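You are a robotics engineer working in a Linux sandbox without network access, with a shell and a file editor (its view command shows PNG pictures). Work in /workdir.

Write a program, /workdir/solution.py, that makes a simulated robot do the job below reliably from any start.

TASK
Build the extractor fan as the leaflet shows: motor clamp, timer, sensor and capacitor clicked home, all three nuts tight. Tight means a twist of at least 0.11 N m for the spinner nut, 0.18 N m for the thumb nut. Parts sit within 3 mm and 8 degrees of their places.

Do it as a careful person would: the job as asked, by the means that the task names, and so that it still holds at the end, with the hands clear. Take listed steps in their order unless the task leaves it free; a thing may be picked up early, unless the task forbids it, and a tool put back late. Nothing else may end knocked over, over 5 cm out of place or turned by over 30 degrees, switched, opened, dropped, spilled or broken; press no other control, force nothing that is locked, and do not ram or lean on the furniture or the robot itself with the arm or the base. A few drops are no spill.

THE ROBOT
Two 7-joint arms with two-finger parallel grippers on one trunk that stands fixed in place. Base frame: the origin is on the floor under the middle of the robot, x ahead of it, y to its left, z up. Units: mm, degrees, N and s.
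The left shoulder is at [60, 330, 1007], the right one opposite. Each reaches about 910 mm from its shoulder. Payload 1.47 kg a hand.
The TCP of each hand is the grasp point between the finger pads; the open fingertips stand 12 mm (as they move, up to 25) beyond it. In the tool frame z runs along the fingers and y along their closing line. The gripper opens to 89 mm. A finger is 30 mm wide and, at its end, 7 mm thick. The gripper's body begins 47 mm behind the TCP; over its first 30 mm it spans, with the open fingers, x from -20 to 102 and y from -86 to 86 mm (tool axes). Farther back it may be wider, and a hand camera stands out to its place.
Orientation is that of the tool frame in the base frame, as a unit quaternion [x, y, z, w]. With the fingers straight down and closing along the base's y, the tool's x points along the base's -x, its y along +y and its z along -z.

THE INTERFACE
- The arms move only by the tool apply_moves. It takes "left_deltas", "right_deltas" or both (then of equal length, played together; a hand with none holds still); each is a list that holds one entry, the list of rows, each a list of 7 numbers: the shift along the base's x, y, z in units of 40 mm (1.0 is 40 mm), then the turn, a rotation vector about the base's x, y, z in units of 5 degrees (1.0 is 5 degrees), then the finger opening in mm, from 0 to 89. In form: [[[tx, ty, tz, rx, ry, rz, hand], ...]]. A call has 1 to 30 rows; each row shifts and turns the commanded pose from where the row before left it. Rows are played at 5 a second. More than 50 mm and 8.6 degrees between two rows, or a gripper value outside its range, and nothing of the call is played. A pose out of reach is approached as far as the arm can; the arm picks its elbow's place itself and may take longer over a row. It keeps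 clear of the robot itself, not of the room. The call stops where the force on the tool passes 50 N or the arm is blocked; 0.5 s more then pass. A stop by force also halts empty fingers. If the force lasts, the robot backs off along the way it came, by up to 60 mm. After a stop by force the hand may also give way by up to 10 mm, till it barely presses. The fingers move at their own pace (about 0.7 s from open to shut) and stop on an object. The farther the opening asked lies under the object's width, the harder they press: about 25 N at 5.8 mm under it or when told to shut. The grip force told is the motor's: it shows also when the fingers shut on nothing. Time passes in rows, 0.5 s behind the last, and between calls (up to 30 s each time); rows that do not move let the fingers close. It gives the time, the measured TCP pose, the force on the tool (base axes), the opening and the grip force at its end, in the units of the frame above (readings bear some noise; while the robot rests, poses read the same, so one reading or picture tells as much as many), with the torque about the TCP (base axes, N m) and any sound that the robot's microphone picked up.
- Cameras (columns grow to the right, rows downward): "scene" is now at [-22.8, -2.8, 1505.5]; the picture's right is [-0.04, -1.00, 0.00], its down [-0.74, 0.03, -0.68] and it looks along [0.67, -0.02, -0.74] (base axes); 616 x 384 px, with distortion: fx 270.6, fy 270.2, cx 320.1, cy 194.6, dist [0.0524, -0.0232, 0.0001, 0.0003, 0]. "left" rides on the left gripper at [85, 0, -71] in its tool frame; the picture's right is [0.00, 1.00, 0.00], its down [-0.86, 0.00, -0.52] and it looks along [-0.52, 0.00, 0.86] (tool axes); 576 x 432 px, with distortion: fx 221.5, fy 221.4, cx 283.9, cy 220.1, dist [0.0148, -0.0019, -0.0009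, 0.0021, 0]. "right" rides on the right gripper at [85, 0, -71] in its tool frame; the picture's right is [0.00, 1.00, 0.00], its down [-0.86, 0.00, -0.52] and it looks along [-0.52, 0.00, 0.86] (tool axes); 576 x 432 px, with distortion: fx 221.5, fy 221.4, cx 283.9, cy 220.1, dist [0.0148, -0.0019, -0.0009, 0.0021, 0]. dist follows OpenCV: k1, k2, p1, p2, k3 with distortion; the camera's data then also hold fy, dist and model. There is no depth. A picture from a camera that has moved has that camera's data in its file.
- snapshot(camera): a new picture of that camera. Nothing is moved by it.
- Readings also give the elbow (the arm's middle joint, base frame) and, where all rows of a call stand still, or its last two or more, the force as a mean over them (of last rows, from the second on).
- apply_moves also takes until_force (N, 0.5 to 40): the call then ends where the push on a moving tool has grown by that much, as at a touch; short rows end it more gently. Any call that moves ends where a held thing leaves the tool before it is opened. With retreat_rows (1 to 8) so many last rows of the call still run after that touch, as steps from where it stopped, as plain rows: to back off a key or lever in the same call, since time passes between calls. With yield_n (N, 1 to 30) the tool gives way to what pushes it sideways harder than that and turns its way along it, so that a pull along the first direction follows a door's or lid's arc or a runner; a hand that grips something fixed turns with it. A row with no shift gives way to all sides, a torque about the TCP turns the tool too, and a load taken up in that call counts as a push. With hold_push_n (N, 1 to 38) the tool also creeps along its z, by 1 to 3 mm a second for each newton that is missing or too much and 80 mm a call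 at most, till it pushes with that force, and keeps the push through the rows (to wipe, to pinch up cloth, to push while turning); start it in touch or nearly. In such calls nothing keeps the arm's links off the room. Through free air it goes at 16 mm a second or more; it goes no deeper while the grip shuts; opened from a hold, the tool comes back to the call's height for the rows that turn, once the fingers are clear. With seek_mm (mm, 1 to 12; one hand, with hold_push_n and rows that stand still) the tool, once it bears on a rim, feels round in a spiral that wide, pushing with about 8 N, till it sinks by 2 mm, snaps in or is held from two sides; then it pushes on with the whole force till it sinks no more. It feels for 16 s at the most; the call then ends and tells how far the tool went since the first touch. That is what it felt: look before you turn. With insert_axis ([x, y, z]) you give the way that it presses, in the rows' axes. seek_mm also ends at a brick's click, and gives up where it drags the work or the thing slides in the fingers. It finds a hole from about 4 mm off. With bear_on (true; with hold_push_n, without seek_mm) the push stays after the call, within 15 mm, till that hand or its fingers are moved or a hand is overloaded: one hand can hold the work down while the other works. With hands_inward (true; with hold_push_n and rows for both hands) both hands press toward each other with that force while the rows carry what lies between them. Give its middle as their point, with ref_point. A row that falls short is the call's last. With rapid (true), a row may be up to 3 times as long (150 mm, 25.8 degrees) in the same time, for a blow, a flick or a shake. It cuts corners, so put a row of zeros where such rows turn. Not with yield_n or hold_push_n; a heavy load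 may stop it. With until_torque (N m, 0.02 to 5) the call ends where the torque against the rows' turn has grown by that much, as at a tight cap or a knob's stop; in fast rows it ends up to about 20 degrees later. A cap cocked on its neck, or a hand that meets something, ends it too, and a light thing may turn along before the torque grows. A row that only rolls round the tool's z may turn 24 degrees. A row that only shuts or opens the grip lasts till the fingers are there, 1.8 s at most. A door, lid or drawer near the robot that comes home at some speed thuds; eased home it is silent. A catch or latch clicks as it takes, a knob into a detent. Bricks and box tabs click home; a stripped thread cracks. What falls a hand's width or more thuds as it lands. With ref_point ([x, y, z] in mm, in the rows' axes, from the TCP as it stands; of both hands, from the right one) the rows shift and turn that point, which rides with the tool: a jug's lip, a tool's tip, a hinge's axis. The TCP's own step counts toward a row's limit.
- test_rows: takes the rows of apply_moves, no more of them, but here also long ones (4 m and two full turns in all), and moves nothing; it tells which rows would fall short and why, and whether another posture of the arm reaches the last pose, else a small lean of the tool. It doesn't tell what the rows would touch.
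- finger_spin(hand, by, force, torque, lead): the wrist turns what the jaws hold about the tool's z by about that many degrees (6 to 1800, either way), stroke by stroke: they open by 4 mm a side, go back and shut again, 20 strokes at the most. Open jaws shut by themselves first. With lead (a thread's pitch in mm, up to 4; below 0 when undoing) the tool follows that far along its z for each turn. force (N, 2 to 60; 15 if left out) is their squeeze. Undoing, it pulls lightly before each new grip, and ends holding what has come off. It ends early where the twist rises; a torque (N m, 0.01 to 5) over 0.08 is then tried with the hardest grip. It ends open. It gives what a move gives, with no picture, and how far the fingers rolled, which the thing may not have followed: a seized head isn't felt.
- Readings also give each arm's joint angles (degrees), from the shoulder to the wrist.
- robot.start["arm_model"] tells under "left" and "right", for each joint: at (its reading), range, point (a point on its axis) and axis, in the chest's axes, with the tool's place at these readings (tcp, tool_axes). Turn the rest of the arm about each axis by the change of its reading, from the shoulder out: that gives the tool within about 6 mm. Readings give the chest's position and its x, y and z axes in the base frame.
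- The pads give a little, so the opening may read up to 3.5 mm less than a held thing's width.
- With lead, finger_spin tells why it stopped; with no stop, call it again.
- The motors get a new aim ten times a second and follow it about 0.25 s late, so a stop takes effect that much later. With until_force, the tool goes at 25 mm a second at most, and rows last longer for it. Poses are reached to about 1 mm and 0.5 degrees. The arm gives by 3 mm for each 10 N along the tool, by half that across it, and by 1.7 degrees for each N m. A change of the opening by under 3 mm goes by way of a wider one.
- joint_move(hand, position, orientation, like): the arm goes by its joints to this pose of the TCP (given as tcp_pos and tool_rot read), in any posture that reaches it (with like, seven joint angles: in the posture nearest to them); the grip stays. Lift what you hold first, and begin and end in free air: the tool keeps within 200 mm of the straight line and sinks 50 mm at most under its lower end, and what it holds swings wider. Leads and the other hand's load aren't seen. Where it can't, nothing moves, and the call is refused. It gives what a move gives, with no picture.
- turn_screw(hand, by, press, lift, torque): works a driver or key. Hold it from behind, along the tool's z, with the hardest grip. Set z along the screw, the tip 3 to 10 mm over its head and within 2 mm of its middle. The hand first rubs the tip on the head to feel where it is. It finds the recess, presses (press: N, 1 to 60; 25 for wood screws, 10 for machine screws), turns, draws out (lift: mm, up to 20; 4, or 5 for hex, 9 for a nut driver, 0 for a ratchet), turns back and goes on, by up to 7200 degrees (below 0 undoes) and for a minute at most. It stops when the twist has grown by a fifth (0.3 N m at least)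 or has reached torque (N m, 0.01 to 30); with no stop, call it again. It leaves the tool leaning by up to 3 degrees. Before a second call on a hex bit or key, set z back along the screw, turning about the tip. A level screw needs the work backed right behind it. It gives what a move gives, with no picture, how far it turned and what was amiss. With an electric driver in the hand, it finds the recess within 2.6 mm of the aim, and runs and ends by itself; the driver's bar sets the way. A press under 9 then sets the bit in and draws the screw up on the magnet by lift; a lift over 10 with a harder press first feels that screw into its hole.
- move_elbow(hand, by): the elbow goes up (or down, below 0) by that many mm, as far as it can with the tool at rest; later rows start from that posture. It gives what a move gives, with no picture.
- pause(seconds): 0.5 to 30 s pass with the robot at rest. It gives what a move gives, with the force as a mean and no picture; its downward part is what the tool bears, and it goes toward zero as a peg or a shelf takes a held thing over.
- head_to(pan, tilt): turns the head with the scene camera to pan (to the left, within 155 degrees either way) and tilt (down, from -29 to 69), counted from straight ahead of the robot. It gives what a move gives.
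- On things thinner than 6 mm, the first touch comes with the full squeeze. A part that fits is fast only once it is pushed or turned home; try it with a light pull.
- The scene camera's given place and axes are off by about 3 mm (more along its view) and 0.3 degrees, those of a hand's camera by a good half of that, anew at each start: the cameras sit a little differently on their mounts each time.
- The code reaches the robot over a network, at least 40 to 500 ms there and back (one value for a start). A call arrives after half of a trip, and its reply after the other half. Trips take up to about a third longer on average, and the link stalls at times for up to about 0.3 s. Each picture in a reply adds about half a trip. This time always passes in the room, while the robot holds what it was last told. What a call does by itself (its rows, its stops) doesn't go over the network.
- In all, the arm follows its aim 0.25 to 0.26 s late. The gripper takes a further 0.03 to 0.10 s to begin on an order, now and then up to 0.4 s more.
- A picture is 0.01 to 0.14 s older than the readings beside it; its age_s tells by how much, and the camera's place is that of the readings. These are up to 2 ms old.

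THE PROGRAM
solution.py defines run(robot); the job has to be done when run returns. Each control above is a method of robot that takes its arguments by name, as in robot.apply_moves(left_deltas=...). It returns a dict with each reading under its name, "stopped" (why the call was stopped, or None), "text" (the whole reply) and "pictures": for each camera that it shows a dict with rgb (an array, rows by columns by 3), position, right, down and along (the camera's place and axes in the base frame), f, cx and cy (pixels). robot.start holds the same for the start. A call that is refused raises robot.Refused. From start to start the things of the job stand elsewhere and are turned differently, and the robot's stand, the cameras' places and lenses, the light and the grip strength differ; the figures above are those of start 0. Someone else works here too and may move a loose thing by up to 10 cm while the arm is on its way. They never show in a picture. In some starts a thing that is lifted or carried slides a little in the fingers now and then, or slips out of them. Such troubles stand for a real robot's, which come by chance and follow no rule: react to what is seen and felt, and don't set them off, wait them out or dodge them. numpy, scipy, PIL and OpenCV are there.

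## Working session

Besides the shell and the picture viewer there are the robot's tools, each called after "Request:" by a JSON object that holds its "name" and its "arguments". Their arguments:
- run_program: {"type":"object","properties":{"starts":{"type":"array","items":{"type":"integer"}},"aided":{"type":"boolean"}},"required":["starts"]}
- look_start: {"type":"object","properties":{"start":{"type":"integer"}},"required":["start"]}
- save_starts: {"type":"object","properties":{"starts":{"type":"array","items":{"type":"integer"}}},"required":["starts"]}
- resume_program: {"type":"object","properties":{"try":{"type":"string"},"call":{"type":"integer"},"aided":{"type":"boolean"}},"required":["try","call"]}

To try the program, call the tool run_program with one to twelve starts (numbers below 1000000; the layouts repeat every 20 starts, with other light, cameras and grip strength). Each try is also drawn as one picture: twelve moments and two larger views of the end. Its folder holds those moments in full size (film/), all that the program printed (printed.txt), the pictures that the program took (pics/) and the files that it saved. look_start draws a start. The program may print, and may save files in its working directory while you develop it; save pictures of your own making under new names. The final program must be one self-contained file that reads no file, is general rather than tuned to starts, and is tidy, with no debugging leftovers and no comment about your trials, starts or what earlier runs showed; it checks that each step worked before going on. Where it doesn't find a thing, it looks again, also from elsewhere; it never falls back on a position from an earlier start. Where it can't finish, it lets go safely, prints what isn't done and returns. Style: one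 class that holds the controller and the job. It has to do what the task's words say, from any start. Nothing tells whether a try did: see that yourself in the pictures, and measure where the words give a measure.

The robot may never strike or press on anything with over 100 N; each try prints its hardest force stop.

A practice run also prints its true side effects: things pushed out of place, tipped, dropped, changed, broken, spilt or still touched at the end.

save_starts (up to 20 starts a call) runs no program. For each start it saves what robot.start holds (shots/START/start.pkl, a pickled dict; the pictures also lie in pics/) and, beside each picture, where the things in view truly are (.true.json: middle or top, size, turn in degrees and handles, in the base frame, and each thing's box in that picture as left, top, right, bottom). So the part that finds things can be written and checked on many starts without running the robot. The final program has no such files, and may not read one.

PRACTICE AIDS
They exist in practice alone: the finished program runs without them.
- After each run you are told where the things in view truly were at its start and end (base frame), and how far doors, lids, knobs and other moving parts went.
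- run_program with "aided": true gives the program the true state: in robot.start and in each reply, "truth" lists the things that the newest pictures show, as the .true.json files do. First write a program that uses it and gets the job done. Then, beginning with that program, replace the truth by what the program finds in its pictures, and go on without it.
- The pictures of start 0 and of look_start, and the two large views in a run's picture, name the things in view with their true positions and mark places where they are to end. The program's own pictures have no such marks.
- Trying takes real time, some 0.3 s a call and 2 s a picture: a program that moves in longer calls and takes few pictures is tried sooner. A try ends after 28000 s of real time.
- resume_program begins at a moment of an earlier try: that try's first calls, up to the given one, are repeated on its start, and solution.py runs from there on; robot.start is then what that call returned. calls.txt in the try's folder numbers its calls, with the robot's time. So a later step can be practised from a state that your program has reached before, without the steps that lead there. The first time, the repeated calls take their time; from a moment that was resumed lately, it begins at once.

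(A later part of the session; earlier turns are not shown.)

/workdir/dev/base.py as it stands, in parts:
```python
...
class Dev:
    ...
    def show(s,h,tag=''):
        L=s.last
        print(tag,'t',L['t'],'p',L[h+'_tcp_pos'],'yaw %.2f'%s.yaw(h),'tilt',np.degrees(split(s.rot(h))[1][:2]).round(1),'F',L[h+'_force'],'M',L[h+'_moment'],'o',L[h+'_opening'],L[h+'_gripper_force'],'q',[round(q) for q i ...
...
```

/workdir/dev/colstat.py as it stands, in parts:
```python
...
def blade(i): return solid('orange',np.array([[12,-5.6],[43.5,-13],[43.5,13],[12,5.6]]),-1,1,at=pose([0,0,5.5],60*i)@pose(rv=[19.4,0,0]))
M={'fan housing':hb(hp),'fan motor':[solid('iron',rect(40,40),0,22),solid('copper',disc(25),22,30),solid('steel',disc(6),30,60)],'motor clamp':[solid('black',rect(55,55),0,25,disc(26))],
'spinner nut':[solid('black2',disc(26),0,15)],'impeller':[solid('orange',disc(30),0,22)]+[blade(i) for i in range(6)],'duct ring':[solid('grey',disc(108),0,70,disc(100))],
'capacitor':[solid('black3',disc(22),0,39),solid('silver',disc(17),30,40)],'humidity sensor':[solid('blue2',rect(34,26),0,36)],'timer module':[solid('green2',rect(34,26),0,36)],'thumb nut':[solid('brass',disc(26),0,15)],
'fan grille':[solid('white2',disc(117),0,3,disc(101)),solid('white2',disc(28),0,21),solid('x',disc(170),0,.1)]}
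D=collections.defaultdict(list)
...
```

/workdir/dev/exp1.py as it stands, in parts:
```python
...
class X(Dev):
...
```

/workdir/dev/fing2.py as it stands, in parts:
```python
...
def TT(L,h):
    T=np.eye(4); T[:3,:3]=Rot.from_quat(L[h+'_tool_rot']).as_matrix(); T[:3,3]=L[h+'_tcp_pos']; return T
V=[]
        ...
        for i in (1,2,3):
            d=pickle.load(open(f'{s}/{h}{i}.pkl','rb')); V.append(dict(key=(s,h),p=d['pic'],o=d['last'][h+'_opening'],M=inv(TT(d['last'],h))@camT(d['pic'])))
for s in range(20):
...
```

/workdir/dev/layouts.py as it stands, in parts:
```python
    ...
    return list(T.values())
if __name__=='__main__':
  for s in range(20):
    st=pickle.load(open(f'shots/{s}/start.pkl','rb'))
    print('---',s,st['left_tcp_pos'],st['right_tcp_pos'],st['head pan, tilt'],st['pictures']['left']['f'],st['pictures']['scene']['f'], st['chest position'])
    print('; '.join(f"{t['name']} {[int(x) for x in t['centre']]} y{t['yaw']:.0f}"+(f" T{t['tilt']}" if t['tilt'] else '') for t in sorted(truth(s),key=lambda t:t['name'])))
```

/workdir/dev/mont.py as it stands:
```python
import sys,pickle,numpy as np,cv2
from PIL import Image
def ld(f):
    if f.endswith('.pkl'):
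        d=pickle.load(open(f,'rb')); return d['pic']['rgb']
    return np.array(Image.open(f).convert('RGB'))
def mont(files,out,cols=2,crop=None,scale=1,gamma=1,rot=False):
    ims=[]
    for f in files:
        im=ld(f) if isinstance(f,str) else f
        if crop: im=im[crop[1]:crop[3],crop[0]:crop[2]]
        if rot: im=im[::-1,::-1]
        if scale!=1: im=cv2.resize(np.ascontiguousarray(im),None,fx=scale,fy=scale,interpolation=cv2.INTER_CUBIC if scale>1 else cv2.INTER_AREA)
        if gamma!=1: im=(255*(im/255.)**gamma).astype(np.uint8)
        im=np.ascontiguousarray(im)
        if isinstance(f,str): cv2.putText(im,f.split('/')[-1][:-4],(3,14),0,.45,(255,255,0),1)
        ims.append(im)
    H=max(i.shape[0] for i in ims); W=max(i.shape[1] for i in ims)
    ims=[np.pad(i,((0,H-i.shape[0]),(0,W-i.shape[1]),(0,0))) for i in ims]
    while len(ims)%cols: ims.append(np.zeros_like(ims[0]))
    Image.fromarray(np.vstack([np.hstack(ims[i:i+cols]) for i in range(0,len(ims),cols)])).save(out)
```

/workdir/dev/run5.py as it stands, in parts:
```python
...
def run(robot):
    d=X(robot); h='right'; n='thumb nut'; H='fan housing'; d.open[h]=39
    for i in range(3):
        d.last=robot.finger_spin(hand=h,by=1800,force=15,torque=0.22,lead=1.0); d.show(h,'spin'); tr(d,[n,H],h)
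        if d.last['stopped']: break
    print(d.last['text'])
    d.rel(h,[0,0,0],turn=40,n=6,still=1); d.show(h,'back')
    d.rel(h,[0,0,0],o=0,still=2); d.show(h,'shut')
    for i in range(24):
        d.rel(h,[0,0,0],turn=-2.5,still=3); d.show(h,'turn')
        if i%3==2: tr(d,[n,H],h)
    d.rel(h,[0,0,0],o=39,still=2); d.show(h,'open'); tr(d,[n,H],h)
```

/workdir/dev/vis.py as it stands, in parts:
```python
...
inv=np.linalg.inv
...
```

View /workdir/dev/t.png

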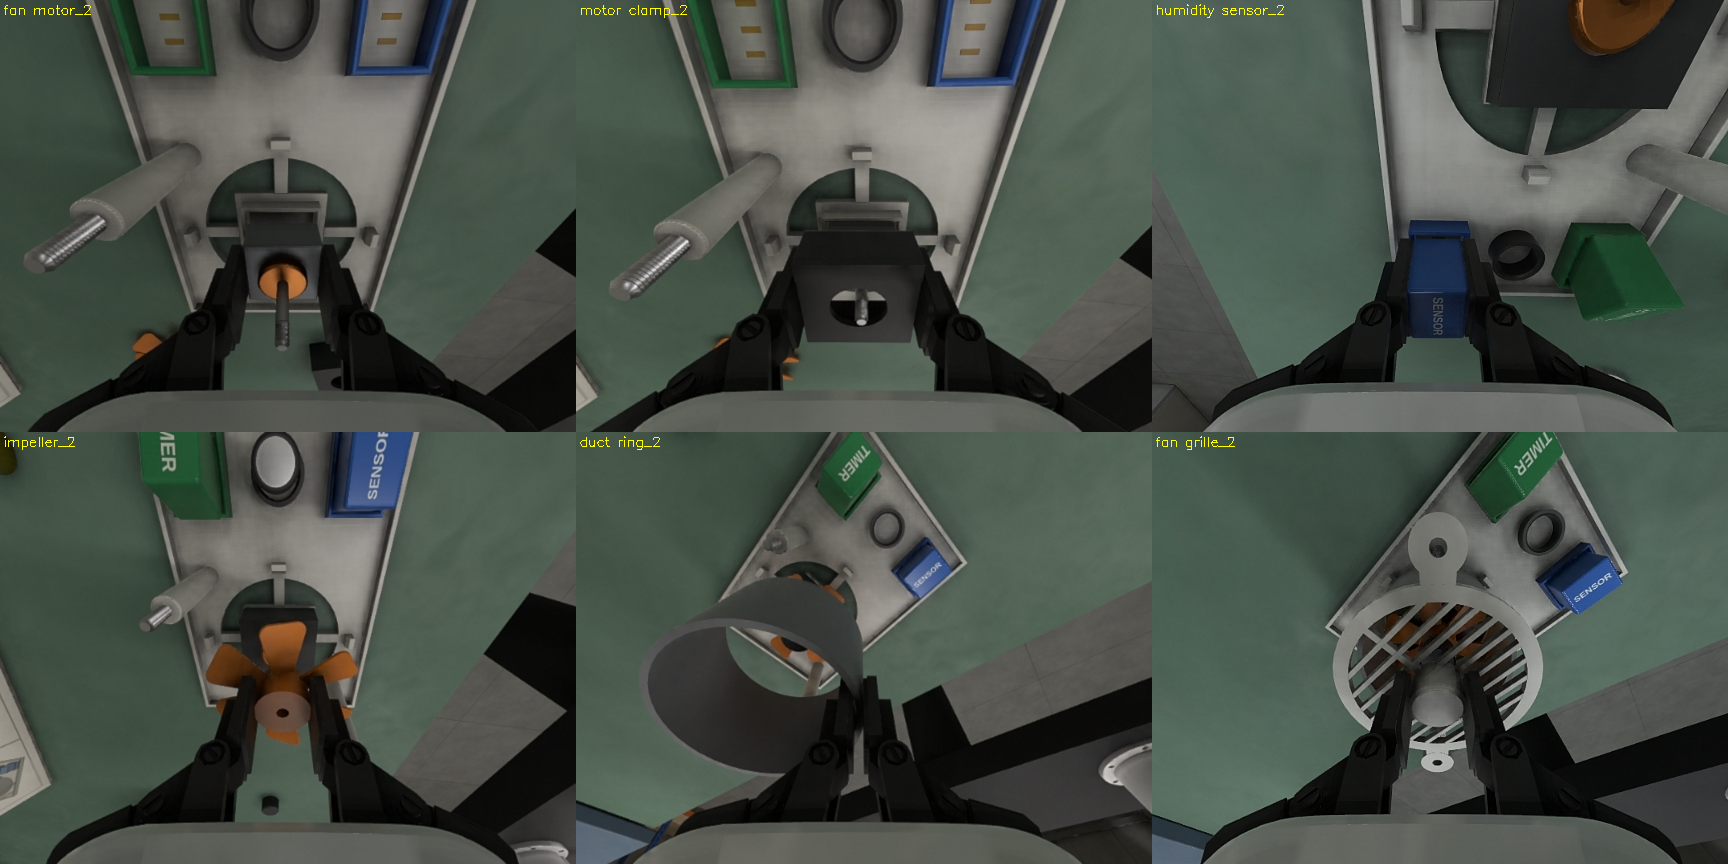

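```bash
mkdir -p /workdir/dev/src && cd /workdir/dev/src && cat > 1_geometry.py <<'E'
"""Builds the extractor fan from the parts on the table, in the leaflet's order.

Every thing is modelled by a few prisms. The models are found in the pictures by colour and
shape, measured on their edges, and used to plan grasps that are in reach and clear of the
rest. Poses are 4 x 4 matrices; units are mm, degrees, N and N m.
"""
from collections import namedtuple
from functools import lru_cache
from itertools import product
from types import SimpleNamespace

import cv2
import numpy as np
from numpy.linalg import inv, norm
from scipy.spatial.transform import Rotation


# ---------------------------------------------------------------- poses and shapes

def pose(position=(0, 0, 0), yaw=0, turn=None):
    """A pose from a position and either a yaw or a rotation vector."""
    matrix = np.eye(4)
    vector = np.array([0, 0, yaw] if turn is None else turn, float)
    matrix[:3, :3] = Rotation.from_rotvec(vector, degrees=True).as_matrix()
    matrix[:3, 3] = position
    return matrix


def carried(frame, points):
    return points @ frame[:3, :3].T + frame[:3, 3]


def raised(frame, height):
    return pose((0, 0, height)) @ frame


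def turn_between(start, goal):
    return Rotation.from_matrix(goal[:3, :3] @ start[:3, :3].T).as_rotvec(degrees=True)


def wrapped(angle, period=360):
    return (angle + period / 2) % period - period / 2


def heading(frame):
    """The yaw of a frame, told by its y axis, which for a tool is the closing line."""
    return np.degrees(np.arctan2(-frame[0, 1], frame[1, 1]))


def upright(frame, height):
    """The frame stood level at a height."""
    return pose((*frame[:2, 3], height), heading(frame))


def box(length, width, x=0, y=0):
    return np.array([[-1, -1], [1, -1], [1, 1], [-1, 1]]) * [length / 2, width / 2] + [x, y]


def disc(diameter, x=0, y=0):
    return np.array([x, y, diameter / 2])


# A prism from z = low to high in the frame `at`; outline and hole are discs or convex polygons.
Prism = namedtuple("Prism", "colour outline low high hole at", defaults=(None, np.eye(4)))


def placed(prisms, frame):
    return [prism._replace(at=frame @ prism.at) for prism in prisms]


def side_normals(polygon):
    sides = np.roll(polygon, -1, 0) - polygon
    return np.c_[sides[:, 1], -sides[:, 0]] / norm(sides, axis=1)[:, None]


def outside(shape, points):
    """How far points lie outside a flat shape (below zero: inside)."""
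    if shape.ndim == 1:
        return np.hypot(points[:, 0] - shape[0], points[:, 1] - shape[1]) - shape[2]
    normals = side_normals(shape)
    return (points[:, :2] @ normals.T - (shape * normals).sum(1)).max(1)


def distances(prism, points):
    local = carried(inv(prism.at), points)
    aside = outside(prism.outline, local)
    if prism.hole is not None:
        aside = np.maximum(aside, -outside(prism.hole, local))
    beyond = np.maximum(local[:, 2] - prism.high, prism.low - local[:, 2])
    return np.hypot(np.maximum(aside, 0), np.maximum(beyond, 0))


def crossing(shape, eye, rays):
    """Where rays enter and leave the endless column over a flat shape."""
    if shape.ndim == 1:
        start = eye[:2] - shape[:2]
        a, b = rays[:, 0] ** 2 + rays[:, 1] ** 2 + 1e-12, rays[:, :2] @ start
        square = b * b - a * (start @ start - shape[2] ** 2)
        root = np.sqrt(np.maximum(square, 0))
        return np.where(square > 0, (-b - root) / a, np.inf), (root - b) / a
    normals = side_normals(shape)
    slope = normals @ rays[:, :2].T + 1e-12
    steps = ((shape - eye[:2]) * normals).sum(1)[:, None] / slope
    return np.where(slope < 0, steps, -np.inf).max(0), np.where(slope > 0, steps, np.inf).min(0)


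def cast(prisms, eye, rays):
    """For each ray: the depth of its first hit, the prism hit (or -1), and if on an end face."""
    depth, index = np.full(len(rays), np.inf), np.full(len(rays), -1)
    on_end = np.zeros(len(rays), bool)
    for number, prism in enumerate(prisms):
        start, ways = (eye - prism.at[:3, 3]) @ prism.at[:3, :3], rays @ prism.at[:3, :3]
        ends = (np.array([[prism.low], [prism.high]]) - start[2]) / (ways[:, 2] + 1e-12)
        enter, leave = crossing(prism.outline, start, ways)
        enter, leave = np.maximum(enter, ends.min(0)), np.minimum(leave, ends.max(0))
        if prism.hole is not None:
            gap_start, gap_end = crossing(prism.hole, start, ways)
            enter = np.where((enter >= gap_start) & (enter < gap_end), gap_end, enter)
        hit = (enter < leave) & (enter > 0) & (enter < depth)
        depth[hit], index[hit], on_end[hit] = enter[hit], number, (enter == ends.min(0))[hit]
    return depth, index, on_end


def along(start, end, spacing):
    """Points spread over a line, each with the line's direction."""
    start, end = np.array(start, float), np.array(end, float)
    count = max(1, int(norm(end - start) / spacing))
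    points = start + (end - start) * (np.arange(count)[:, None] + 0.5) / count
    return np.c_[points, np.tile((end - start) / norm(end - start), (count, 1))]


def contour(prism, eye, spacing):
    """Points on all edges of a prism, and on its silhouette for that eye, with their directions."""
    lines, levels = [], (prism.low, prism.high)
    for shape in (prism.outline, prism.hole):
        if shape is None:
            continue
        if shape.ndim == 2:
            uprights = shape
            for (start, end), z in product(zip(shape, np.roll(shape, -1, 0)), levels):
                lines.append(along((*start, z), (*end, z), spacing))
        else:
            angles = np.linspace(0, 2 * np.pi, max(12, int(2 * np.pi * shape[2] / spacing)), False)
            ring = np.c_[np.cos(angles), np.sin(angles), 0 * angles]
            lines += [np.c_[ring * shape[2] + (*shape[:2], z), np.cross((0, 0, 1), ring)] for z in levels]
            x, y = carried(inv(prism.at), eye)[:2] - shape[:2]
            angles = np.arctan2(y, x) + np.array([1, -1]) * np.arccos(min(1, shape[2] / np.hypot(x, y)))
            uprights = shape[:2] + shape[2] * np.c_[np.cos(angles), np.sin(angles)]
        lines += [along((*foot, prism.low), (*foot, prism.high), spacing) for foot in uprights]
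    lines = np.vstack(lines)
    return np.c_[carried(prism.at, lines[:, :3]), lines[:, 3:] @ prism.at[:3, :3].T]


E
cat > 2_models.py <<'E'
# ---------------------------------------------------------------- the fan and its parts

TABLE = np.array([78.0, 98, 84])
WHITE, GREY, BLACK = (150, 148, 142), (82, 84, 84), (40, 41, 41)
IRON, STEEL, BRASS, COPPER = (59, 60, 58), (111, 110, 105), (107, 87, 30), (115, 68, 34)
BLUE, GREEN, ORANGE, BORE = (54, 85, 139), (50, 109, 68), (171, 98, 38), (40, 20, 5)
FAN_X, SOCKET_X, SOCKET_Y, POST = -34, 74, 46, 50.91


def housing_prisms():
    prisms = [Prism(WHITE, box(216, 148), 0, 4.3, disc(100, FAN_X)),
              Prism(WHITE, box(215.6, 147.6), 0, 12, box(210, 142)),
              Prism(WHITE, box(47, 47, FAN_X), 4.3, 14, box(41, 41, FAN_X)),
              Prism(BLACK, disc(29.5, SOCKET_X), 4.3, 16.3, disc(23, SOCKET_X))]
    prisms += [Prism(WHITE, box(*size, FAN_X), 0, 4.3) for size in ((104, 8), (8, 104), (56, 56))]
    for colour, side in ((GREEN, 1), (BLUE, -1)):
        socket, post = (SOCKET_X, side * SOCKET_Y), (FAN_X + side * POST, side * POST)
        prisms += [Prism(colour, box(41, 33, *socket), 4.3, 16.3, box(35, 27, *socket)),
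                   Prism(WHITE, disc(14, *post), 4.3, 74), Prism(STEEL, disc(6, *post), 74, 94)]
    return prisms


def impeller_prisms():
    blade = np.array([[12, -5.6], [43.5, -13], [43.5, 13], [12, 5.6]])
    pitch = pose(turn=(19.4, 0, 0))
    return [Prism(ORANGE, disc(30), 0, 21.7), Prism(BORE, disc(6.3), 0.1, 21.8)] + [
        Prism(ORANGE, blade, -1, 1, at=pose((0, 0, 5.5), yaw) @ pitch) for yaw in range(0, 360, 60)]


def grille_prisms():
    prisms = [Prism(WHITE, disc(117), 0, 3, disc(101)), Prism(WHITE, disc(29), 0, 21)]
    prisms += [Prism(WHITE, box(2 * np.sqrt(52 ** 2 - y * y), 2.5, 0, y), 0, 3) for y in range(-40, 41, 10)]
    for ear in (POST, -POST):
        prisms += [Prism(WHITE, disc(24, ear, ear), 0, 3, disc(7.8, ear, ear)),
                   Prism(WHITE, box(14, 15.7, np.sign(ear) * 59), 0, 3, at=pose(yaw=45))]
    return prisms


# A way to pinch a thing: the closing line's directions in its frame, the width met, the height
# of the fingertips, the pinched point, and that point's offset along the closing line.
Pinch = namedtuple("Pinch", "directions width height point offset", defaults=((0, 0), 0))
# period: the turn after which the thing looks the same; seat: its place in the housing;
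# entry: how far over the seat it has to be lined up; thread: how far over it a nut comes to rest.
Kind = namedtuple("Kind", "prisms radius period pinches seat entry clicks thread torque",
                  defaults=((), None, 0, False, 0, 0))
ROUND = 15
ANY, SQUARE = range(0, 360, ROUND), range(0, 360, 90)
MODULE_PINCHES = [Pinch((0, 180), 26, 19), Pinch((90, 270), 34, 19)]
HOUSING, LEAFLET = "fan housing", "leaflet"

PARTS = {
    "motor": Kind([Prism(IRON, box(39, 39), 0.3, 21.4), Prism(COPPER, disc(24.6), 22, 29.7),
                   Prism(STEEL, disc(5.8), 29.7, 59.5)],
                  29, 90, [Pinch(SQUARE, 40, 12.5)], (FAN_X, 0, 6), 8.5),
    "motor clamp": Kind([Prism(BLACK, box(54.8, 54.8), 0, 25, disc(25))],
                        39, 90, [Pinch(SQUARE, 54.5, 8)], (FAN_X, 0, 6), 8.5, True),
    "timer": Kind([Prism(GREEN, box(32.8, 24.8), 0.6, 35.4)],
                  22, 180, MODULE_PINCHES, (SOCKET_X, SOCKET_Y, 6), 12, True),
    "sensor": Kind([Prism(BLUE, box(32.8, 24.8), 0.6, 35.4)],
                   22, 180, MODULE_PINCHES, (SOCKET_X, -SOCKET_Y, 6), 12, True),
    "capacitor": Kind([Prism(BLACK, disc(21.8), 0.5, 39.4), Prism(STEEL, disc(17), 30, 40)],
                      11, ROUND, [Pinch(ANY, 22, 20)], (SOCKET_X, 0, 6), 12, True),
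    "impeller": Kind(impeller_prisms(), 45, 60, [Pinch(ANY, 30, 14)], (FAN_X, 0, 34), 32),
    "spinner nut": Kind([Prism(BLACK, disc(25.8), 0.6, 15.2)],
                        13, ROUND, [Pinch(ANY, 25.5, 3)], (FAN_X, 0, 56), 10, False, 6, 0.15),
    "duct ring": Kind([Prism(GREY, disc(107.4), 0, 69.5, disc(100))], 54, ROUND,
                      [Pinch(ANY, 5.5, 50, offset=offset) for offset in (50.85, -50.85)], (FAN_X, 0, 6), 8.5),
    "grille": Kind(grille_prisms(), 84, 180, [Pinch(ANY, 29.7, 7)], (FAN_X, 0, 76), 18),
    **{name: Kind([Prism(BRASS, disc(26), 0.8, 15)], 13, ROUND, [Pinch(ANY, 26, 3)],
                  (FAN_X + post, post, 79), 15, False, 8, 0.23)
       for name, post in (("first thumb nut", POST), ("second thumb nut", -POST))},
}
KINDS = {
    HOUSING: Kind(housing_prisms(), 131, 360,
                  [Pinch(ANY, 14, 48, (FAN_X + post, post)) for post in (POST, -POST)]),
    LEAFLET: Kind([Prism(WHITE, np.array([[-96, 0], [97, 0], [38, 265]]), -210, 210,
                         at=pose(turn=(90, 0, 0)))], 231, 360),
    **PARTS,
}


# ---------------------------------------------------------------- the arms and hands

SHOULDERS = {"left": np.array([60.0, 330, 1007]), "right": np.array([60.0, -330, 1007])}
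FINGERS_DOWN = pose(turn=(0, 180, 0))
CAMERA_MOUNT = np.array([[0, -0.8559, -0.5172, 85], [1, 0, 0, 0], [0, -0.5172, 0.8559, -71], [0, 0, 0, 1]])
WRIST_BACK, WRIST_ASIDE, FULL_STRETCH = 247, 76, 640


def tool_pose(position, yaw, lean=0):
    """Fingers down, closing along y turned by yaw, and leaning towards the camera's side."""
    return pose(position, yaw) @ pose(turn=(0, lean, 0)) @ FINGERS_DOWN


def fingertip(opening):
    """How far the fingertips stand beyond the TCP."""
    return np.sqrt(55 ** 2 - (opening / 2 - 9) ** 2) - 30


def bearing(hand, position):
    x, y = position[:2] - SHOULDERS[hand][:2]
    return np.degrees(np.arctan2(y, x))


def roll(hand, tool):
    """The tool's yaw against the arm: the last joint is in the middle of its range at 180."""
    return (heading(tool) - bearing(hand, tool[:3, 3])) % 360


def stretch(hand, tool):
    """The distance from the shoulder to the wrist joint."""
    way = SHOULDERS[hand] - carried(tool, np.array([0, 0, -WRIST_BACK]))
    x, y, z = way @ tool[:3, :3]
    return np.hypot(np.hypot(x, y) - WRIST_ASIDE, z)


def finger_blocks(opening):
    """The lowest and highest corners of blocks that enclose the fingers and their links."""
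    steps = ((15.5, 0, 7.5, 37, 0), (15.5, 0, 11.5, 45, 17), (18, 0, 20, 60, 34), (18, 10, 41, 68, 47))
    half, tip = opening / 2, fingertip(opening)
    return [((-x, side * (half + inner), tip - back), (x, side * (half + outer), tip - front))
            for side in (1, -1) for x, inner, outer, back, front in steps]


BODY_BLOCKS = [((-20, -65, -77), (20, 65, -47)), ((-38, -65, -140), (38, 65, -72)),
               ((20, -32, -110), (105, 32, -47)), ((-55, -55, -300), (55, 55, -140))]


@lru_cache(None)
def hand_surface(opening):
    """Points spread over the hand, in the tool frame."""
    points = []
    for blocks, spacing in ((finger_blocks(opening), 8), (BODY_BLOCKS[:3], 12), (BODY_BLOCKS[3:], 30)):
        for low, high in blocks:
            axes = [np.linspace(a, b, int(abs(b - a) / spacing) + 2) for a, b in zip(low, high)]
            grid = np.array(list(product(*axes)))
            points.append(grid[(np.isclose(grid, low) | np.isclose(grid, high)).any(1)])
    return np.vstack(points)


def pad_edges(opening):
    """The sharp edges of the fingers, as points, directions and ways out of the finger."""
    edges = (((-14.41, 0.05, -5.7), (-14.41, 0.05, -31.7), (0, -1, 0)),
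             ((10.4, 0.05, -1.69), (-10.4, 0.05, -1.69), (0, -1, 0)),
             ((15.95, 6.93, -4.85), (15.95, 6.93, -16.85), (0, 1, 0)),
             ((15.95, 3.2, -2.85), (15.95, 5.6, -2.85), (0, 0, 1)),
             ((8.01, 13.84, -21), (8.01, 13.84, -33), (0, 1, 0)))
    lines = []
    for start, end, out in edges:
        line = along(start, end, min(1.6, norm(np.subtract(end, start)) / 5))
        line[:, :3] += (0, opening / 2, fingertip(opening))
        lines.append(np.c_[line, np.tile(out, (len(line), 1))])
    lines = np.vstack(lines)
    return np.vstack([lines, lines * np.tile((1, -1, 1), 3)])


def grasp_pose(pinch, direction, lean):
    """The tool in the thing's frame; the lowest corner of the fingertips keeps its height."""
    lift = 8 * np.cos(np.radians(lean)) + 15 * np.sin(np.radians(abs(lean)))
    middle = pose((*pinch.point, pinch.height + lift), direction) @ tool_pose((0, pinch.offset, 0), 0, lean)
    return middle @ pose((0, 0, 8 - fingertip(pinch.width)))


E
cat > 3_vision.py <<'E'
# ---------------------------------------------------------------- pictures

CELL = 2.5
MAP_X, MAP_Y = np.arange(250, 1150, CELL), np.arange(-900, 900, CELL)


def camera_pose(picture):
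    frame = pose(picture["position"])
    frame[:3, :3] = Rotation.from_matrix(np.c_[picture["right"], picture["down"], picture["along"]]).as_matrix()
    return frame


def pixels(view, points):
    """Where points show in a view; those far out of its field go off the picture."""
    local, lens = carried(inv(view.camera), points), view.lens
    x, y = np.moveaxis(np.clip(local[..., :2] / np.maximum(local[..., 2:], 1), -2, 2), -1, 0)
    k1, k2, p1, p2, k3 = lens["dist"]
    r = x * x + y * y
    gain = 1 + np.polyval((k3, k2, k1, 0), np.minimum(r, 3))
    return np.stack([lens["f"] * (x * gain + 2 * p1 * x * y + p2 * (r + 2 * x * x)) + lens["cx"],
                     lens["fy"] * (y * gain + 2 * p2 * x * y + p1 * (r + 2 * y * y)) + lens["cy"]], -1)


def sampled(image, spots, method=cv2.INTER_LINEAR):
    """The image at a table of pixel positions, and zero off the picture."""
    return cv2.remap(image, spots.astype(np.float32), None, method)


def make_view(picture, camera, hands):
    """A picture ready for use; `hands` holds the pose and the blocks of each hand that may show."""
    image = cv2.GaussianBlur(picture["rgb"].astype(np.float32), (0, 0), 0.6)
    view = SimpleNamespace(lens=picture, camera=camera, eye=camera[:3, 3], image=image, map=None)
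    clear = np.ones(image.shape[:2], np.uint8)
    for tool, blocks in hands:
        if norm(tool[:3, 3] - view.eye) < 130:
            clear[int(picture["cy"] + 0.7 * picture["fy"]):] = 0
        for low, high in blocks:
            corners = carried(tool, np.array(list(product(*zip(low, high)))))
            if carried(inv(camera), corners)[:, 2].min() > 10:
                cv2.fillConvexPoly(clear, cv2.convexHull(pixels(view, corners).round().astype(np.int32)), 0)
    view.clear = cv2.erode(clear, np.ones((7, 7), np.uint8), borderValue=0)
    return view


def tints(colours, table):
    """Colours as two hues and a brightness, all zero for the table's own colour."""
    ratio = np.log((colours + 4) / (table + 4))
    tint = np.stack([3 * (ratio[..., 0] - ratio[..., 1]), 3 * (ratio[..., 2] - ratio[..., 1]), ratio.mean(-1)], -1)
    return (tint / np.sqrt(1 + (tint * tint).sum(-1, keepdims=True) / 2)).astype(np.float32)


def map_points(height, rows=slice(None), columns=slice(None)):
    x, y = np.meshgrid(MAP_X[rows], MAP_Y[columns], indexing="ij")
    return np.stack([x, y, np.full_like(x, height)], -1)


def lay_on_table(view, height):
    """Gives the view its map: the tints that it shows on the table's plane, and where it sees it."""
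    spots = pixels(view, map_points(height))
    blur = max(0.3, 0.4 * CELL * view.lens["f"] / (view.eye[2] - height))
    colours = sampled(cv2.GaussianBlur(view.image, (0, 0), blur), spots)
    view.seen = sampled(view.clear, spots, cv2.INTER_NEAREST) > 0
    hue = tints(colours, TABLE)
    greenish = view.seen & (abs(hue[..., 0] + hue[..., 1]) < 0.55) & (norm(hue, axis=2) < 0.75)
    view.map = tints(colours, np.median(colours[greenish], 0) if greenish.sum() > 200 else TABLE)
    view.bare = view.seen & (norm(view.map[..., :2], axis=2) < 0.25) & (abs(view.map[..., 2]) < 0.5)


def table_outline(views):
    """The map's cells that lie on the table top."""
    bare = np.any([view.bare for view in views], 0).astype(np.uint8)
    _, labels, sizes, _ = cv2.connectedComponentsWithStats(cv2.morphologyEx(bare, cv2.MORPH_OPEN, np.ones((9, 9))))
    if len(sizes) < 2:
        raise RuntimeError("the table is not in sight")
    top = (labels == 1 + sizes[1:, cv2.CC_STAT_AREA].argmax()).astype(np.uint8)
    return cv2.fillConvexPoly(top, cv2.convexHull(cv2.findNonZero(top)), 1) > 0


def shadow_window(prisms, eye, height, margin):
    """The rows and columns of the map that prisms cover for an eye."""
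    points = np.vstack([contour(prism, eye, 30)[:, :3] for prism in prisms])
    share = (eye[2] - height) / np.maximum(eye[2] - points[:, 2:], 0.4 * (eye[2] - height))
    cells = (eye[:2] + (points[:, :2] - eye[:2]) * share - (MAP_X[0], MAP_Y[0])) / CELL
    low, high = (np.clip(ends, 0, (len(MAP_X), len(MAP_Y))).astype(int)
                 for ends in (cells.min(0) - margin, cells.max(0) + margin + 1))
    return slice(low[0], high[0]), slice(low[1], high[1])


def drawn(prisms, eye, height, window):
    """The tints that prisms would give in a window of the map, and which cells they cover."""
    points = map_points(height, *window)
    _, index, on_end = cast(prisms, eye, points.reshape(-1, 3) - eye)
    colours = np.array([prism.colour for prism in prisms] + [TABLE])[index]
    colours[(index >= 0) & ~on_end] *= 0.7
    colours = cv2.GaussianBlur(colours.reshape(points.shape), (0, 0), 0.7)
    return tints(colours, TABLE), (index >= 0).reshape(points.shape[:2])


def likeness(prisms, views, free, height, reach):
    """How like the maps the prisms look, from 0 to 1, when shifted by up to `reach` cells."""
    def slid(image, patch):
        return cv2.matchTemplate(image.astype(np.float32), patch.astype(np.float32), cv2.TM_CCORR)

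    alike, total, full = np.zeros((2 * reach + 1,) * 2), 1e-6, 0
    for view, usable in zip(views, free):
        window = rows, columns = shadow_window(prisms, view.eye, height, 4)
        if not usable[window].any():
            continue
        patch, body = drawn(prisms, view.eye, height, window)
        near = cv2.dilate(body.astype(np.uint8), np.ones((7, 7), np.uint8))
        around = rows.start - reach, rows.stop + reach, columns.start - reach, columns.stop + reach
        seen = cut(usable, *around)
        shown, energy = cut(view.map, *around) * seen[..., None], (patch * patch).sum(2)
        weight = 1 / norm(view.eye - prisms[0].at[:3, 3])
        alike = alike + weight * 2 * slid(shown, patch)
        total = total + weight * (slid((shown * shown).sum(2), near) + slid(seen, energy))
        full = max(full, weight * 2 * energy.sum())
    return alike / np.maximum(total, 0.25 * full)


def cut(image, top, bottom, left, right):
    """A window of an image, filled with zeros where it lies beyond it."""
    window = np.zeros((bottom - top, right - left, *image.shape[2:]), image.dtype)
    inner = image[max(top, 0):bottom, max(left, 0):right]
    window[max(-top, 0):, max(-left, 0):][:inner.shape[0], :inner.shape[1]] = inner
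    return window


def likely_places(prisms, radius, views, free, height, count):
    """The places where the maps have a blob of the colour and the size of the prisms."""
    middle, size = np.array([MAP_X[len(MAP_X) // 2], 0, height]), int(radius / CELL) + 5
    window = tuple(slice(len(axis) // 2 - size, len(axis) // 2 + size + 1) for axis in (MAP_X, MAP_Y))
    turns = [drawn(placed(prisms, pose(middle, yaw)), middle + (0, 0, 1e4), height, window)
             for yaw in (0, 45, 90, 135)]
    patch = np.mean([tint for tint, _ in turns], 0)
    near = cv2.dilate(np.any([body for _, body in turns], 0).astype(np.float32), np.ones((5, 5)))
    alike = total = 0
    for view, usable in zip(views, free):
        shown = view.map * usable[..., None]
        alike = alike + 2 * sum(cv2.filter2D(shown[..., c], -1, patch[..., c]) for c in range(3))
        total = total + cv2.filter2D((shown * shown).sum(2), -1, near)
        total = total + cv2.filter2D(usable.astype(np.float32), -1, (patch * patch).sum(2))
    score, places = alike / np.maximum(total, (patch * patch).sum()), []
    for _ in range(count):
        row, column = np.unravel_index(score.argmax(), score.shape)
        places.append((MAP_X[row], MAP_Y[column], height))
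        cv2.circle(score, (int(column), int(row)), size + 4, -1, -1)
    return places


def best_match(prisms, guesses, views, free, height, reach):
    """The best likeness, and its pose, near any of the guessed poses."""
    best = (-1, None)
    for guess in guesses:
        score = likeness(placed(prisms, guess), views, free, height, reach)
        row, column = np.unravel_index(score.argmax(), score.shape)
        if score[row, column] > best[0]:
            best = score[row, column], pose(((row - reach) * CELL, (column - reach) * CELL, 0)) @ guess
    return best


def detect(prisms, kind, views, free, height, places):
    """The best likeness of a thing, and its pose, in any turn near any of the places."""
    step = 15 if kind.radius > 40 else 22.5
    guesses = [pose(place, yaw) for place in places for yaw in np.arange(0, kind.period, step)]
    score, found = best_match(prisms, guesses, views, free, height, int((25 + kind.radius / 2) / CELL))
    for spread in (step / 3, step / 9):
        turns = (0,) if kind.period == ROUND else (0, -spread, spread)
        score, found = best_match(prisms, [found @ pose(yaw=yaw) for yaw in turns], views, free, height, 6)
    return score, found


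def edge_normals(view, lines):
    """Where points on edges show, and the picture's directions across those edges."""
    spots = pixels(view, lines[:, :3])
    ways = pixels(view, lines[:, :3] + 0.1 * lines[:, 3:6]) - spots
    return spots, ways[:, ::-1] * (-1, 1) / (norm(ways, axis=1)[:, None] + 1e-12)


def visible_edges(view, prisms, others):
    """The points where prisms should stand out in a view, with the change of colour across them."""
    spacing = 2.5 * norm(view.eye - prisms[0].at[:3, 3]) / view.lens["f"]
    lines = np.vstack([contour(prism, view.eye, spacing) for prism in prisms])
    lines = lines[sampled(view.clear, pixels(view, lines[None, :, :3]), cv2.INTER_NEAREST)[0] > 0]
    scene, rays = prisms + others, lines[:, :3] - view.eye
    lines = lines[cast(scene, view.eye, rays)[0] > 1 - 0.4 / norm(rays, axis=1)]
    rays = lines[:, :3] - view.eye
    aside = np.cross(rays, lines[:, 3:])
    aside *= 0.8 / view.lens["f"] * norm(rays, axis=1)[:, None] / (norm(aside, axis=1)[:, None] + 1e-12)
    colours = np.array([prism.colour for prism in scene] + [TABLE])
    change = colours[cast(scene, view.eye, rays + aside)[1]] - colours[cast(scene, view.eye, rays - aside)[1]]
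    keep = abs(change).max(1, initial=0) > 0
    return np.c_[lines, aside][keep], change[keep]


def edge_offsets(view, spots, normals, change, radius):
    """How far along the normals the picture's edges lie, and how strong they are."""
    steps = np.arange(-radius - 1, radius + 1.01, 0.25)
    line, aside = spots[:, None] + steps[:, None] * normals[:, None], normals[:, None, ::-1] * (1, -1)
    profile = sum(sampled(view.image, line + shift * aside, cv2.INTER_CUBIC) for shift in (-0.7, 0, 0.7)) / 3
    slope, steps = profile[:, 4:] - profile[:, :-4], steps[2:-2]
    signed = (slope * (change / norm(change, axis=1)[:, None])[:, None]).sum(2)
    slope = np.where(abs(change.mean(1))[:, None] > 25, signed, norm(slope, axis=2))
    before, here, after = slope[:, :-2], slope[:, 1:-1], slope[:, 2:]
    merit = np.where((here >= before) & (here > after), here * np.exp(-(steps[1:-1] / radius) ** 2), 0)
    best = np.arange(len(spots)), merit.argmax(1)
    bend = np.minimum(before[best] - 2 * here[best] + after[best], -1e-6)
    offsets = steps[1:-1][best[1]] + 0.25 * np.clip(0.5 * (before[best] - after[best]) / bend, -1, 1)
    return offsets, np.where(merit[best] > 0, here[best], 0)


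def align(views, edges, frame, spread, radii):
    """The motion that lays edges on those in the views, and the share of them that agree.

    edges(view, motion) gives points, directions and ways across, with the change of colour that
    way. spread tells how uncertain the shifts and turns are, in the axes of the frame.
    """
    def motion(amounts):
        return frame @ pose(amounts[:3], turn=amounts[3:]) @ inv(frame)

    spread, amounts, agreement = np.array(spread, float), np.zeros(6), 0
    for radius in radii:
        now, rows = motion(amounts), []
        nudges = [motion(amounts + 0.01 * step) @ inv(now) for step in np.diag(spread)]
        for view in views:
            lines, change = edges(view, now)
            if len(lines):
                spots, normals = edge_normals(view, lines)
                normals *= np.sign(((pixels(view, lines[:, :3] + 0.1 * lines[:, 6:]) - spots) * normals).sum(1))[:, None]
                slopes = [((pixels(view, carried(nudge, lines[:, :3])) - spots) * normals).sum(1) / 0.01
                          for nudge in nudges]
                rows.append(np.column_stack([*slopes, *edge_offsets(view, spots, normals, change, radius)]))
        if sum(map(len, rows)) < 8:
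            return now, 0
        rows = np.vstack(rows)
        slopes, offsets, strength = rows[:, :6], rows[:, 6], rows[:, 7]
        weights = trust = np.clip((strength - 2) / 8, 0, 1)
        for _ in range(6):
            step = np.linalg.solve(slopes.T @ (slopes * weights[:, None]) + np.eye(6),
                                   slopes.T @ (offsets * weights) - amounts / np.maximum(spread, 1e-9))
            misfit = offsets - slopes @ step
            weights = trust / (1 + (4 * misfit / radius) ** 2)
        amounts += step * spread
        agreement = np.mean((abs(misfit) < 0.8) & (strength > 3))
    return motion(amounts), agreement


E
cat > /workdir/dev/tdet.py <<'E'
import sys,glob,pickle,time; sys.path.insert(0,'/workdir/dev')
for f in sorted(glob.glob('/workdir/dev/src/[123]_*.py')): exec(open(f).read())
from mont import mont
TN={'fan housing':HOUSING,'fan motor':'motor','motor clamp':'motor clamp','timer module':'timer','humidity sensor':'sensor','capacitor':'capacitor','impeller':'impeller','spinner nut':'spinner nut','duct ring':'duct ring','fan grille':'grille','thumb nut':'thumb nut','fan leaflet':LEAFLET}
def TT(L,h):
    T=np.eye(4); T[:3,:3]=Rotation.from_quat(L[h+'_tool_rot']).as_matrix(); T[:3,3]=L[h+'_tcp_pos']; return T
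def load(f):
    d=pickle.load(open(f,'rb')); p=d['pic']; h=d['hand']; C=camera_pose(p); L=d['last']
    if h=='scene': return make_view(p,C,[(TT(L,k),finger_blocks(89)+BODY_BLOCKS) for k in SHOULDERS]),d['truth']
    T=C@inv(CAMERA_MOUNT); o=L[h+'_opening']; v=make_view(p,C,[]); E=pad_edges(o)
    def edges(view,m):
        F=m@T; return np.c_[carried(F,E[:,:3]),E[:,3:6]@F[:3,:3].T,E[:,6:]@F[:3,:3].T],np.full((len(E),3),50.)
    m,a=align([v],edges,T,(3,3,3,0,0,0),(8,6,3,2,1.5,1.5)); X=-(inv(T)@m@T)[:3,3]; v=make_view(p,T@pose(X)@CAMERA_MOUNT,[(T,finger_blocks(o))]); v.X=X; v.a=a
    return v,d['truth']
if __name__=='__main__':
  for s in sorted(glob.glob('/workdir/runs/010_*')):
    t0=time.time(); V=[];TR={}
    for n in ('scene','left1','right1'):
        v,tr=load(f'{s}/{n}.pkl'); V.append(v); lay_on_table(v,740)
    for f in glob.glob(s+'/*.pkl'):
        for t in pickle.load(open(f,'rb'))['truth']: TR[TN[t['name']],tuple(t['centre'])]=t
    top=table_outline(V); free=[v.seen&top for v in V]; out=[]; W=[]
    for n in sorted(KINDS,key=lambda n:-KINDS[n].radius):
        k=KINDS[n]; t1=time.time()
        sc,T=detect(k.prisms,k,V,free,740,likely_places(k.prisms,k.radius,V,free,740,1 if n==LEAFLET else 3))
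        def edges(view,m): return visible_edges(view,placed(k.prisms,m@T),W)
        m,a=align(V[1:],edges,T,(5,5,0,0,0,0 if k.period==ROUND else 5),(3,2,1.5)); T=m@T
        P=placed(k.prisms,T); W+=P
        for v,fr in zip(V,free):
            w=shadow_window(P,v.eye,740,4)
            if fr[w].size: fr[w]&=cv2.dilate(drawn(P,v.eye,740,w)[1].astype(np.uint8),np.ones((3,3)))==0
        c=[t for (m,_),t in TR.items() if m in n and (m!='motor' or n=='motor')]; t=min(c,key=lambda t:norm(t['centre'][:2]-T[:2,3]))
        e=norm(t['centre'][:2]-T[:2,3]); ey=0 if k.period==ROUND else wrapped(heading(T)-t['yaw']-(90 if n==LEAFLET else 0),k.period)
        out.append(f"{n[:5]} {sc:.2f}/{a:.2f} {e:.0f}"+(f",{ey:.0f}" if k.period!=ROUND else ''))
    print(s[-2:],'%.0fs'%(time.time()-t0),[(v.X.round(1).tolist(),round(float(v.a),2)) for v in V[1:]],'\n  ',' | '.join(out),flush=True)
    if len(sys.argv)>1: mont([np.clip(128+100*v.map*fr[...,None],0,255).astype(np.uint8)[::-1,::-1] for v,fr in zip(V,free)],'/workdir/dev/t.png',2); break
E
cd /workdir; python3 dev/tdet.py
```

```text
20 22s [([-0.8, -0.7, 2.4], 1.0), ([0.3, 0.9, -2.8], 0.98)] 
   leafl 0.92/0.62 169,90 | fan h 0.91/0.73 1,1 | grill 0.87/0.87 3,1 | duct  0.34/0.30 401 | impel 0.92/0.72 1,0 | motor 0.85/0.54 1,2 | motor 0.57/0.21 120,6 | timer 0.86/0.81 2,4 | senso 0.91/0.94 1,1 | spinn 0.85/0.77 1 | first 0.88/0.63 4 | secon 0.84/0.67 0 | capac 0.62/0.12 816
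21 25s [([-1.4, -1.2, 0.5], 1.0), ([-1.3, 0.7, 1.8], 0.93)] 
   leafl 0.88/0.24 156,-97 | fan h 0.90/0.57 2,0 | grill 0.82/0.00 374,-53 | duct  0.36/0.31 351 | impel 0.92/0.72 2,0 | motor 0.88/0.56 2,-1 | motor 0.84/0.55 3,1 | timer 0.92/0.86 1,-15 | senso 0.90/0.90 1,-2 | spinn 0.84/0.59 1 | first 0.92/0.63 0 | secon 0.92/0.48 4 | capac 0.53/0.09 981
23 27s [([-0.3, -1.5, 1.4], 1.0), ([-2.7, 0.6, 2.7], 0.97)] 
   leafl 0.88/0.40 172,-89 | fan h 0.86/0.00 428,5 | grill 0.84/0.99 1,-0 | duct  0.32/0.19 633 | impel 0.93/0.70 2,0 | motor 0.88/0.70 3,-0 | motor 0.61/0.22 271,-20 | timer 0.89/0.91 1,0 | senso 0.87/0.45 5,19 | spinn 0.87/0.62 3 | first 0.89/0.50 5 | secon 0.87/0.45 2 | capac 0.24/0.00 387
24 26s [([-1.0, 2.7, 3.1], 1.0), ([-1.3, -0.0, -0.3], 0.96)] 
   leafl 0.88/0.56 223,-90 | fan h 0.91/0.68 2,0 | grill 0.59/0.00 368,-31 | duct  0.41/0.29 399 | impel 0.91/0.84 3,0 | motor 0.80/0.70 4,1 | motor 0.82/0.43 3,-4 | timer 0.87/0.92 2,0 | senso 0.90/0.79 2,-1 | spinn 0.83/0.95 3 | first 0.90/0.55 4 | secon 0.89/0.74 3 | capac 0.42/0.13 681
25 27s [([0.5, 0.1, 0.7], 1.0), ([2.0, -0.3, -3.4], 0.94)] 
   leafl 0.89/0.37 168,-91 | fan h 0.88/0.62 3,0 | grill 0.87/0.96 2,-0 | duct  0.35/0.28 437 | impel 0.94/0.80 4,1 | motor 0.88/0.71 4,-0 | motor 0.54/0.29 239,20 | timer 0.93/0.80 2,0 | senso 0.92/0.83 3,0 | spinn 0.91/0.96 4 | first 0.95/0.90 2 | secon 0.95/0.65 5 | capac 0.53/0.00 662
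28 23s [([-0.1, -0.9, -2.0], 1.0), ([1.2, -0.1, -3.8], 0.94)] 
   leafl 0.90/0.62 185,90 | fan h 0.87/0.00 565,-48 | grill 0.86/0.00 359,-69 | duct  0.51/0.03 306 | impel 0.89/0.94 2,0 | motor 0.84/0.81 2,0 | motor 0.77/0.04 465,2 | timer 0.89/0.82 1,2 | senso 0.91/0.91 3,-1 | spinn 0.82/0.17 561 | first 0.90/0.77 4 | secon 0.89/0.73 2 | capac 0.20/0.00 493
30 21s [([2.9, 0.2, -0.8], 1.0), ([-0.3, 2.5, 0.1], 0.98)] 
   leafl 0.89/0.30 166,-91 | fan h 0.86/0.00 537,67 | grill 0.89/0.89 2,-0 | duct  0.76/0.28 20 | impel 0.92/0.68 1,0 | motor 0.90/0.77 1,1 | motor 0.78/0.15 192,-19 | timer 0.84/1.00 1,1 | senso 0.83/0.55 1,1 | spinn 0.87/1.00 0 | first 0.94/0.92 1 | secon 0.94/0.54 3 | capac 0.16/0.00 523
31 27s [([0.5, 0.4, 2.3], 1.0), ([-0.5, 1.0, -2.2], 0.99)] 
   leafl 0.88/0.42 168,-88 | fan h 0.86/0.00 410,-27 | grill 0.85/0.00 368,56 | duct  0.32/0.07 723 | impel 0.93/0.83 2,0 | motor 0.86/0.96 1,-0 | motor 0.53/0.32 394,-29 | timer 0.82/0.79 2,-4 | senso 0.88/1.00 3,-3 | spinn 0.74/0.17 643 | first 0.83/0.95 1 | secon 0.82/0.62 2 | capac 0.37/0.00 66
33 30s [([-0.1, -0.2, 0.9], 1.0), ([2.3, -2.5, -0.6], 0.86)] 
   leafl 0.85/0.51 2,-0 | fan h 0.91/0.62 2,0 | grill 0.86/0.76 1,0 | duct  0.55/0.20 288 | impel 0.93/0.84 2,1 | motor 0.84/0.84 3,0 | motor 0.55/0.31 140,-17 | timer 0.79/0.85 2,-1 | senso 0.90/0.90 2,1 | spinn 0.74/0.33 692 | first 0.91/0.76 3 | secon 0.90/0.83 2 | capac 0.61/0.18 821
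35 28s [([-1.4, -0.5, 1.4], 1.0), ([-1.1, -1.3, 1.7], 0.93)] 
   leafl 0.87/0.43 162,-90 | fan h 0.90/0.47 4,-0 | grill 0.88/0.87 3,-0 | duct  0.44/0.11 687 | impel 0.93/0.71 2,-1 | motor 0.84/0.79 2,0 | motor 0.57/0.30 210,-31 | timer 0.92/0.72 2,2 | senso 0.93/0.93 3,-2 | spinn 0.86/0.79 2 | first 0.93/0.67 2 | secon 0.61/0.44 288 | capac 0.44/0.15 216
37 27s [([0.4, -0.0, 1.0], 0.99), ([-0.8, -0.4, 1.8], 0.95)] 
   leafl 0.87/0.26 166,85 | fan h 0.84/0.00 466,86 | grill 0.86/0.00 591,4 | duct  0.51/0.42 170 | impel 0.92/0.66 2,-1 | motor 0.88/0.63 2,1 | motor 0.60/0.30 190,7 | timer 0.85/0.42 4,-21 | senso 0.80/0.80 3,2 | spinn 0.82/0.91 3 | first 0.94/0.67 2 | secon 0.92/0.62 2 | capac 0.31/0.00 433
39 26s [([-0.0, -0.3, -0.5], 0.98), ([1.1, -2.8, -1.9], 0.88)] 
   leafl 0.90/0.32 171,90 | fan h 0.93/0.56 3,0 | grill 0.89/0.97 2,0 | duct  0.23/0.27 390 | impel 0.93/0.68 2,-0 | motor 0.87/0.65 2,-0 | motor 0.58/0.26 557,-43 | timer 0.67/0.61 3,69 | senso 0.93/0.76 1,2 | spinn 0.87/1.00 2 | first 0.91/0.79 2 | secon 0.64/0.32 470 | capac 0.49/0.20 623
```

```bash
cd /workdir; python3 dev/tdet.py 1 | cut -c1-80
```

```text
20 27s [([-0.8, -0.7, 2.4], 1.0), ([0.3, 0.9, -2.8], 0.98)] 
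   leafl 0.92/0.62 169,90 | fan h 0.91/0.73 1,1 | grill 0.87/0.87 3,1 | duct  0.
```

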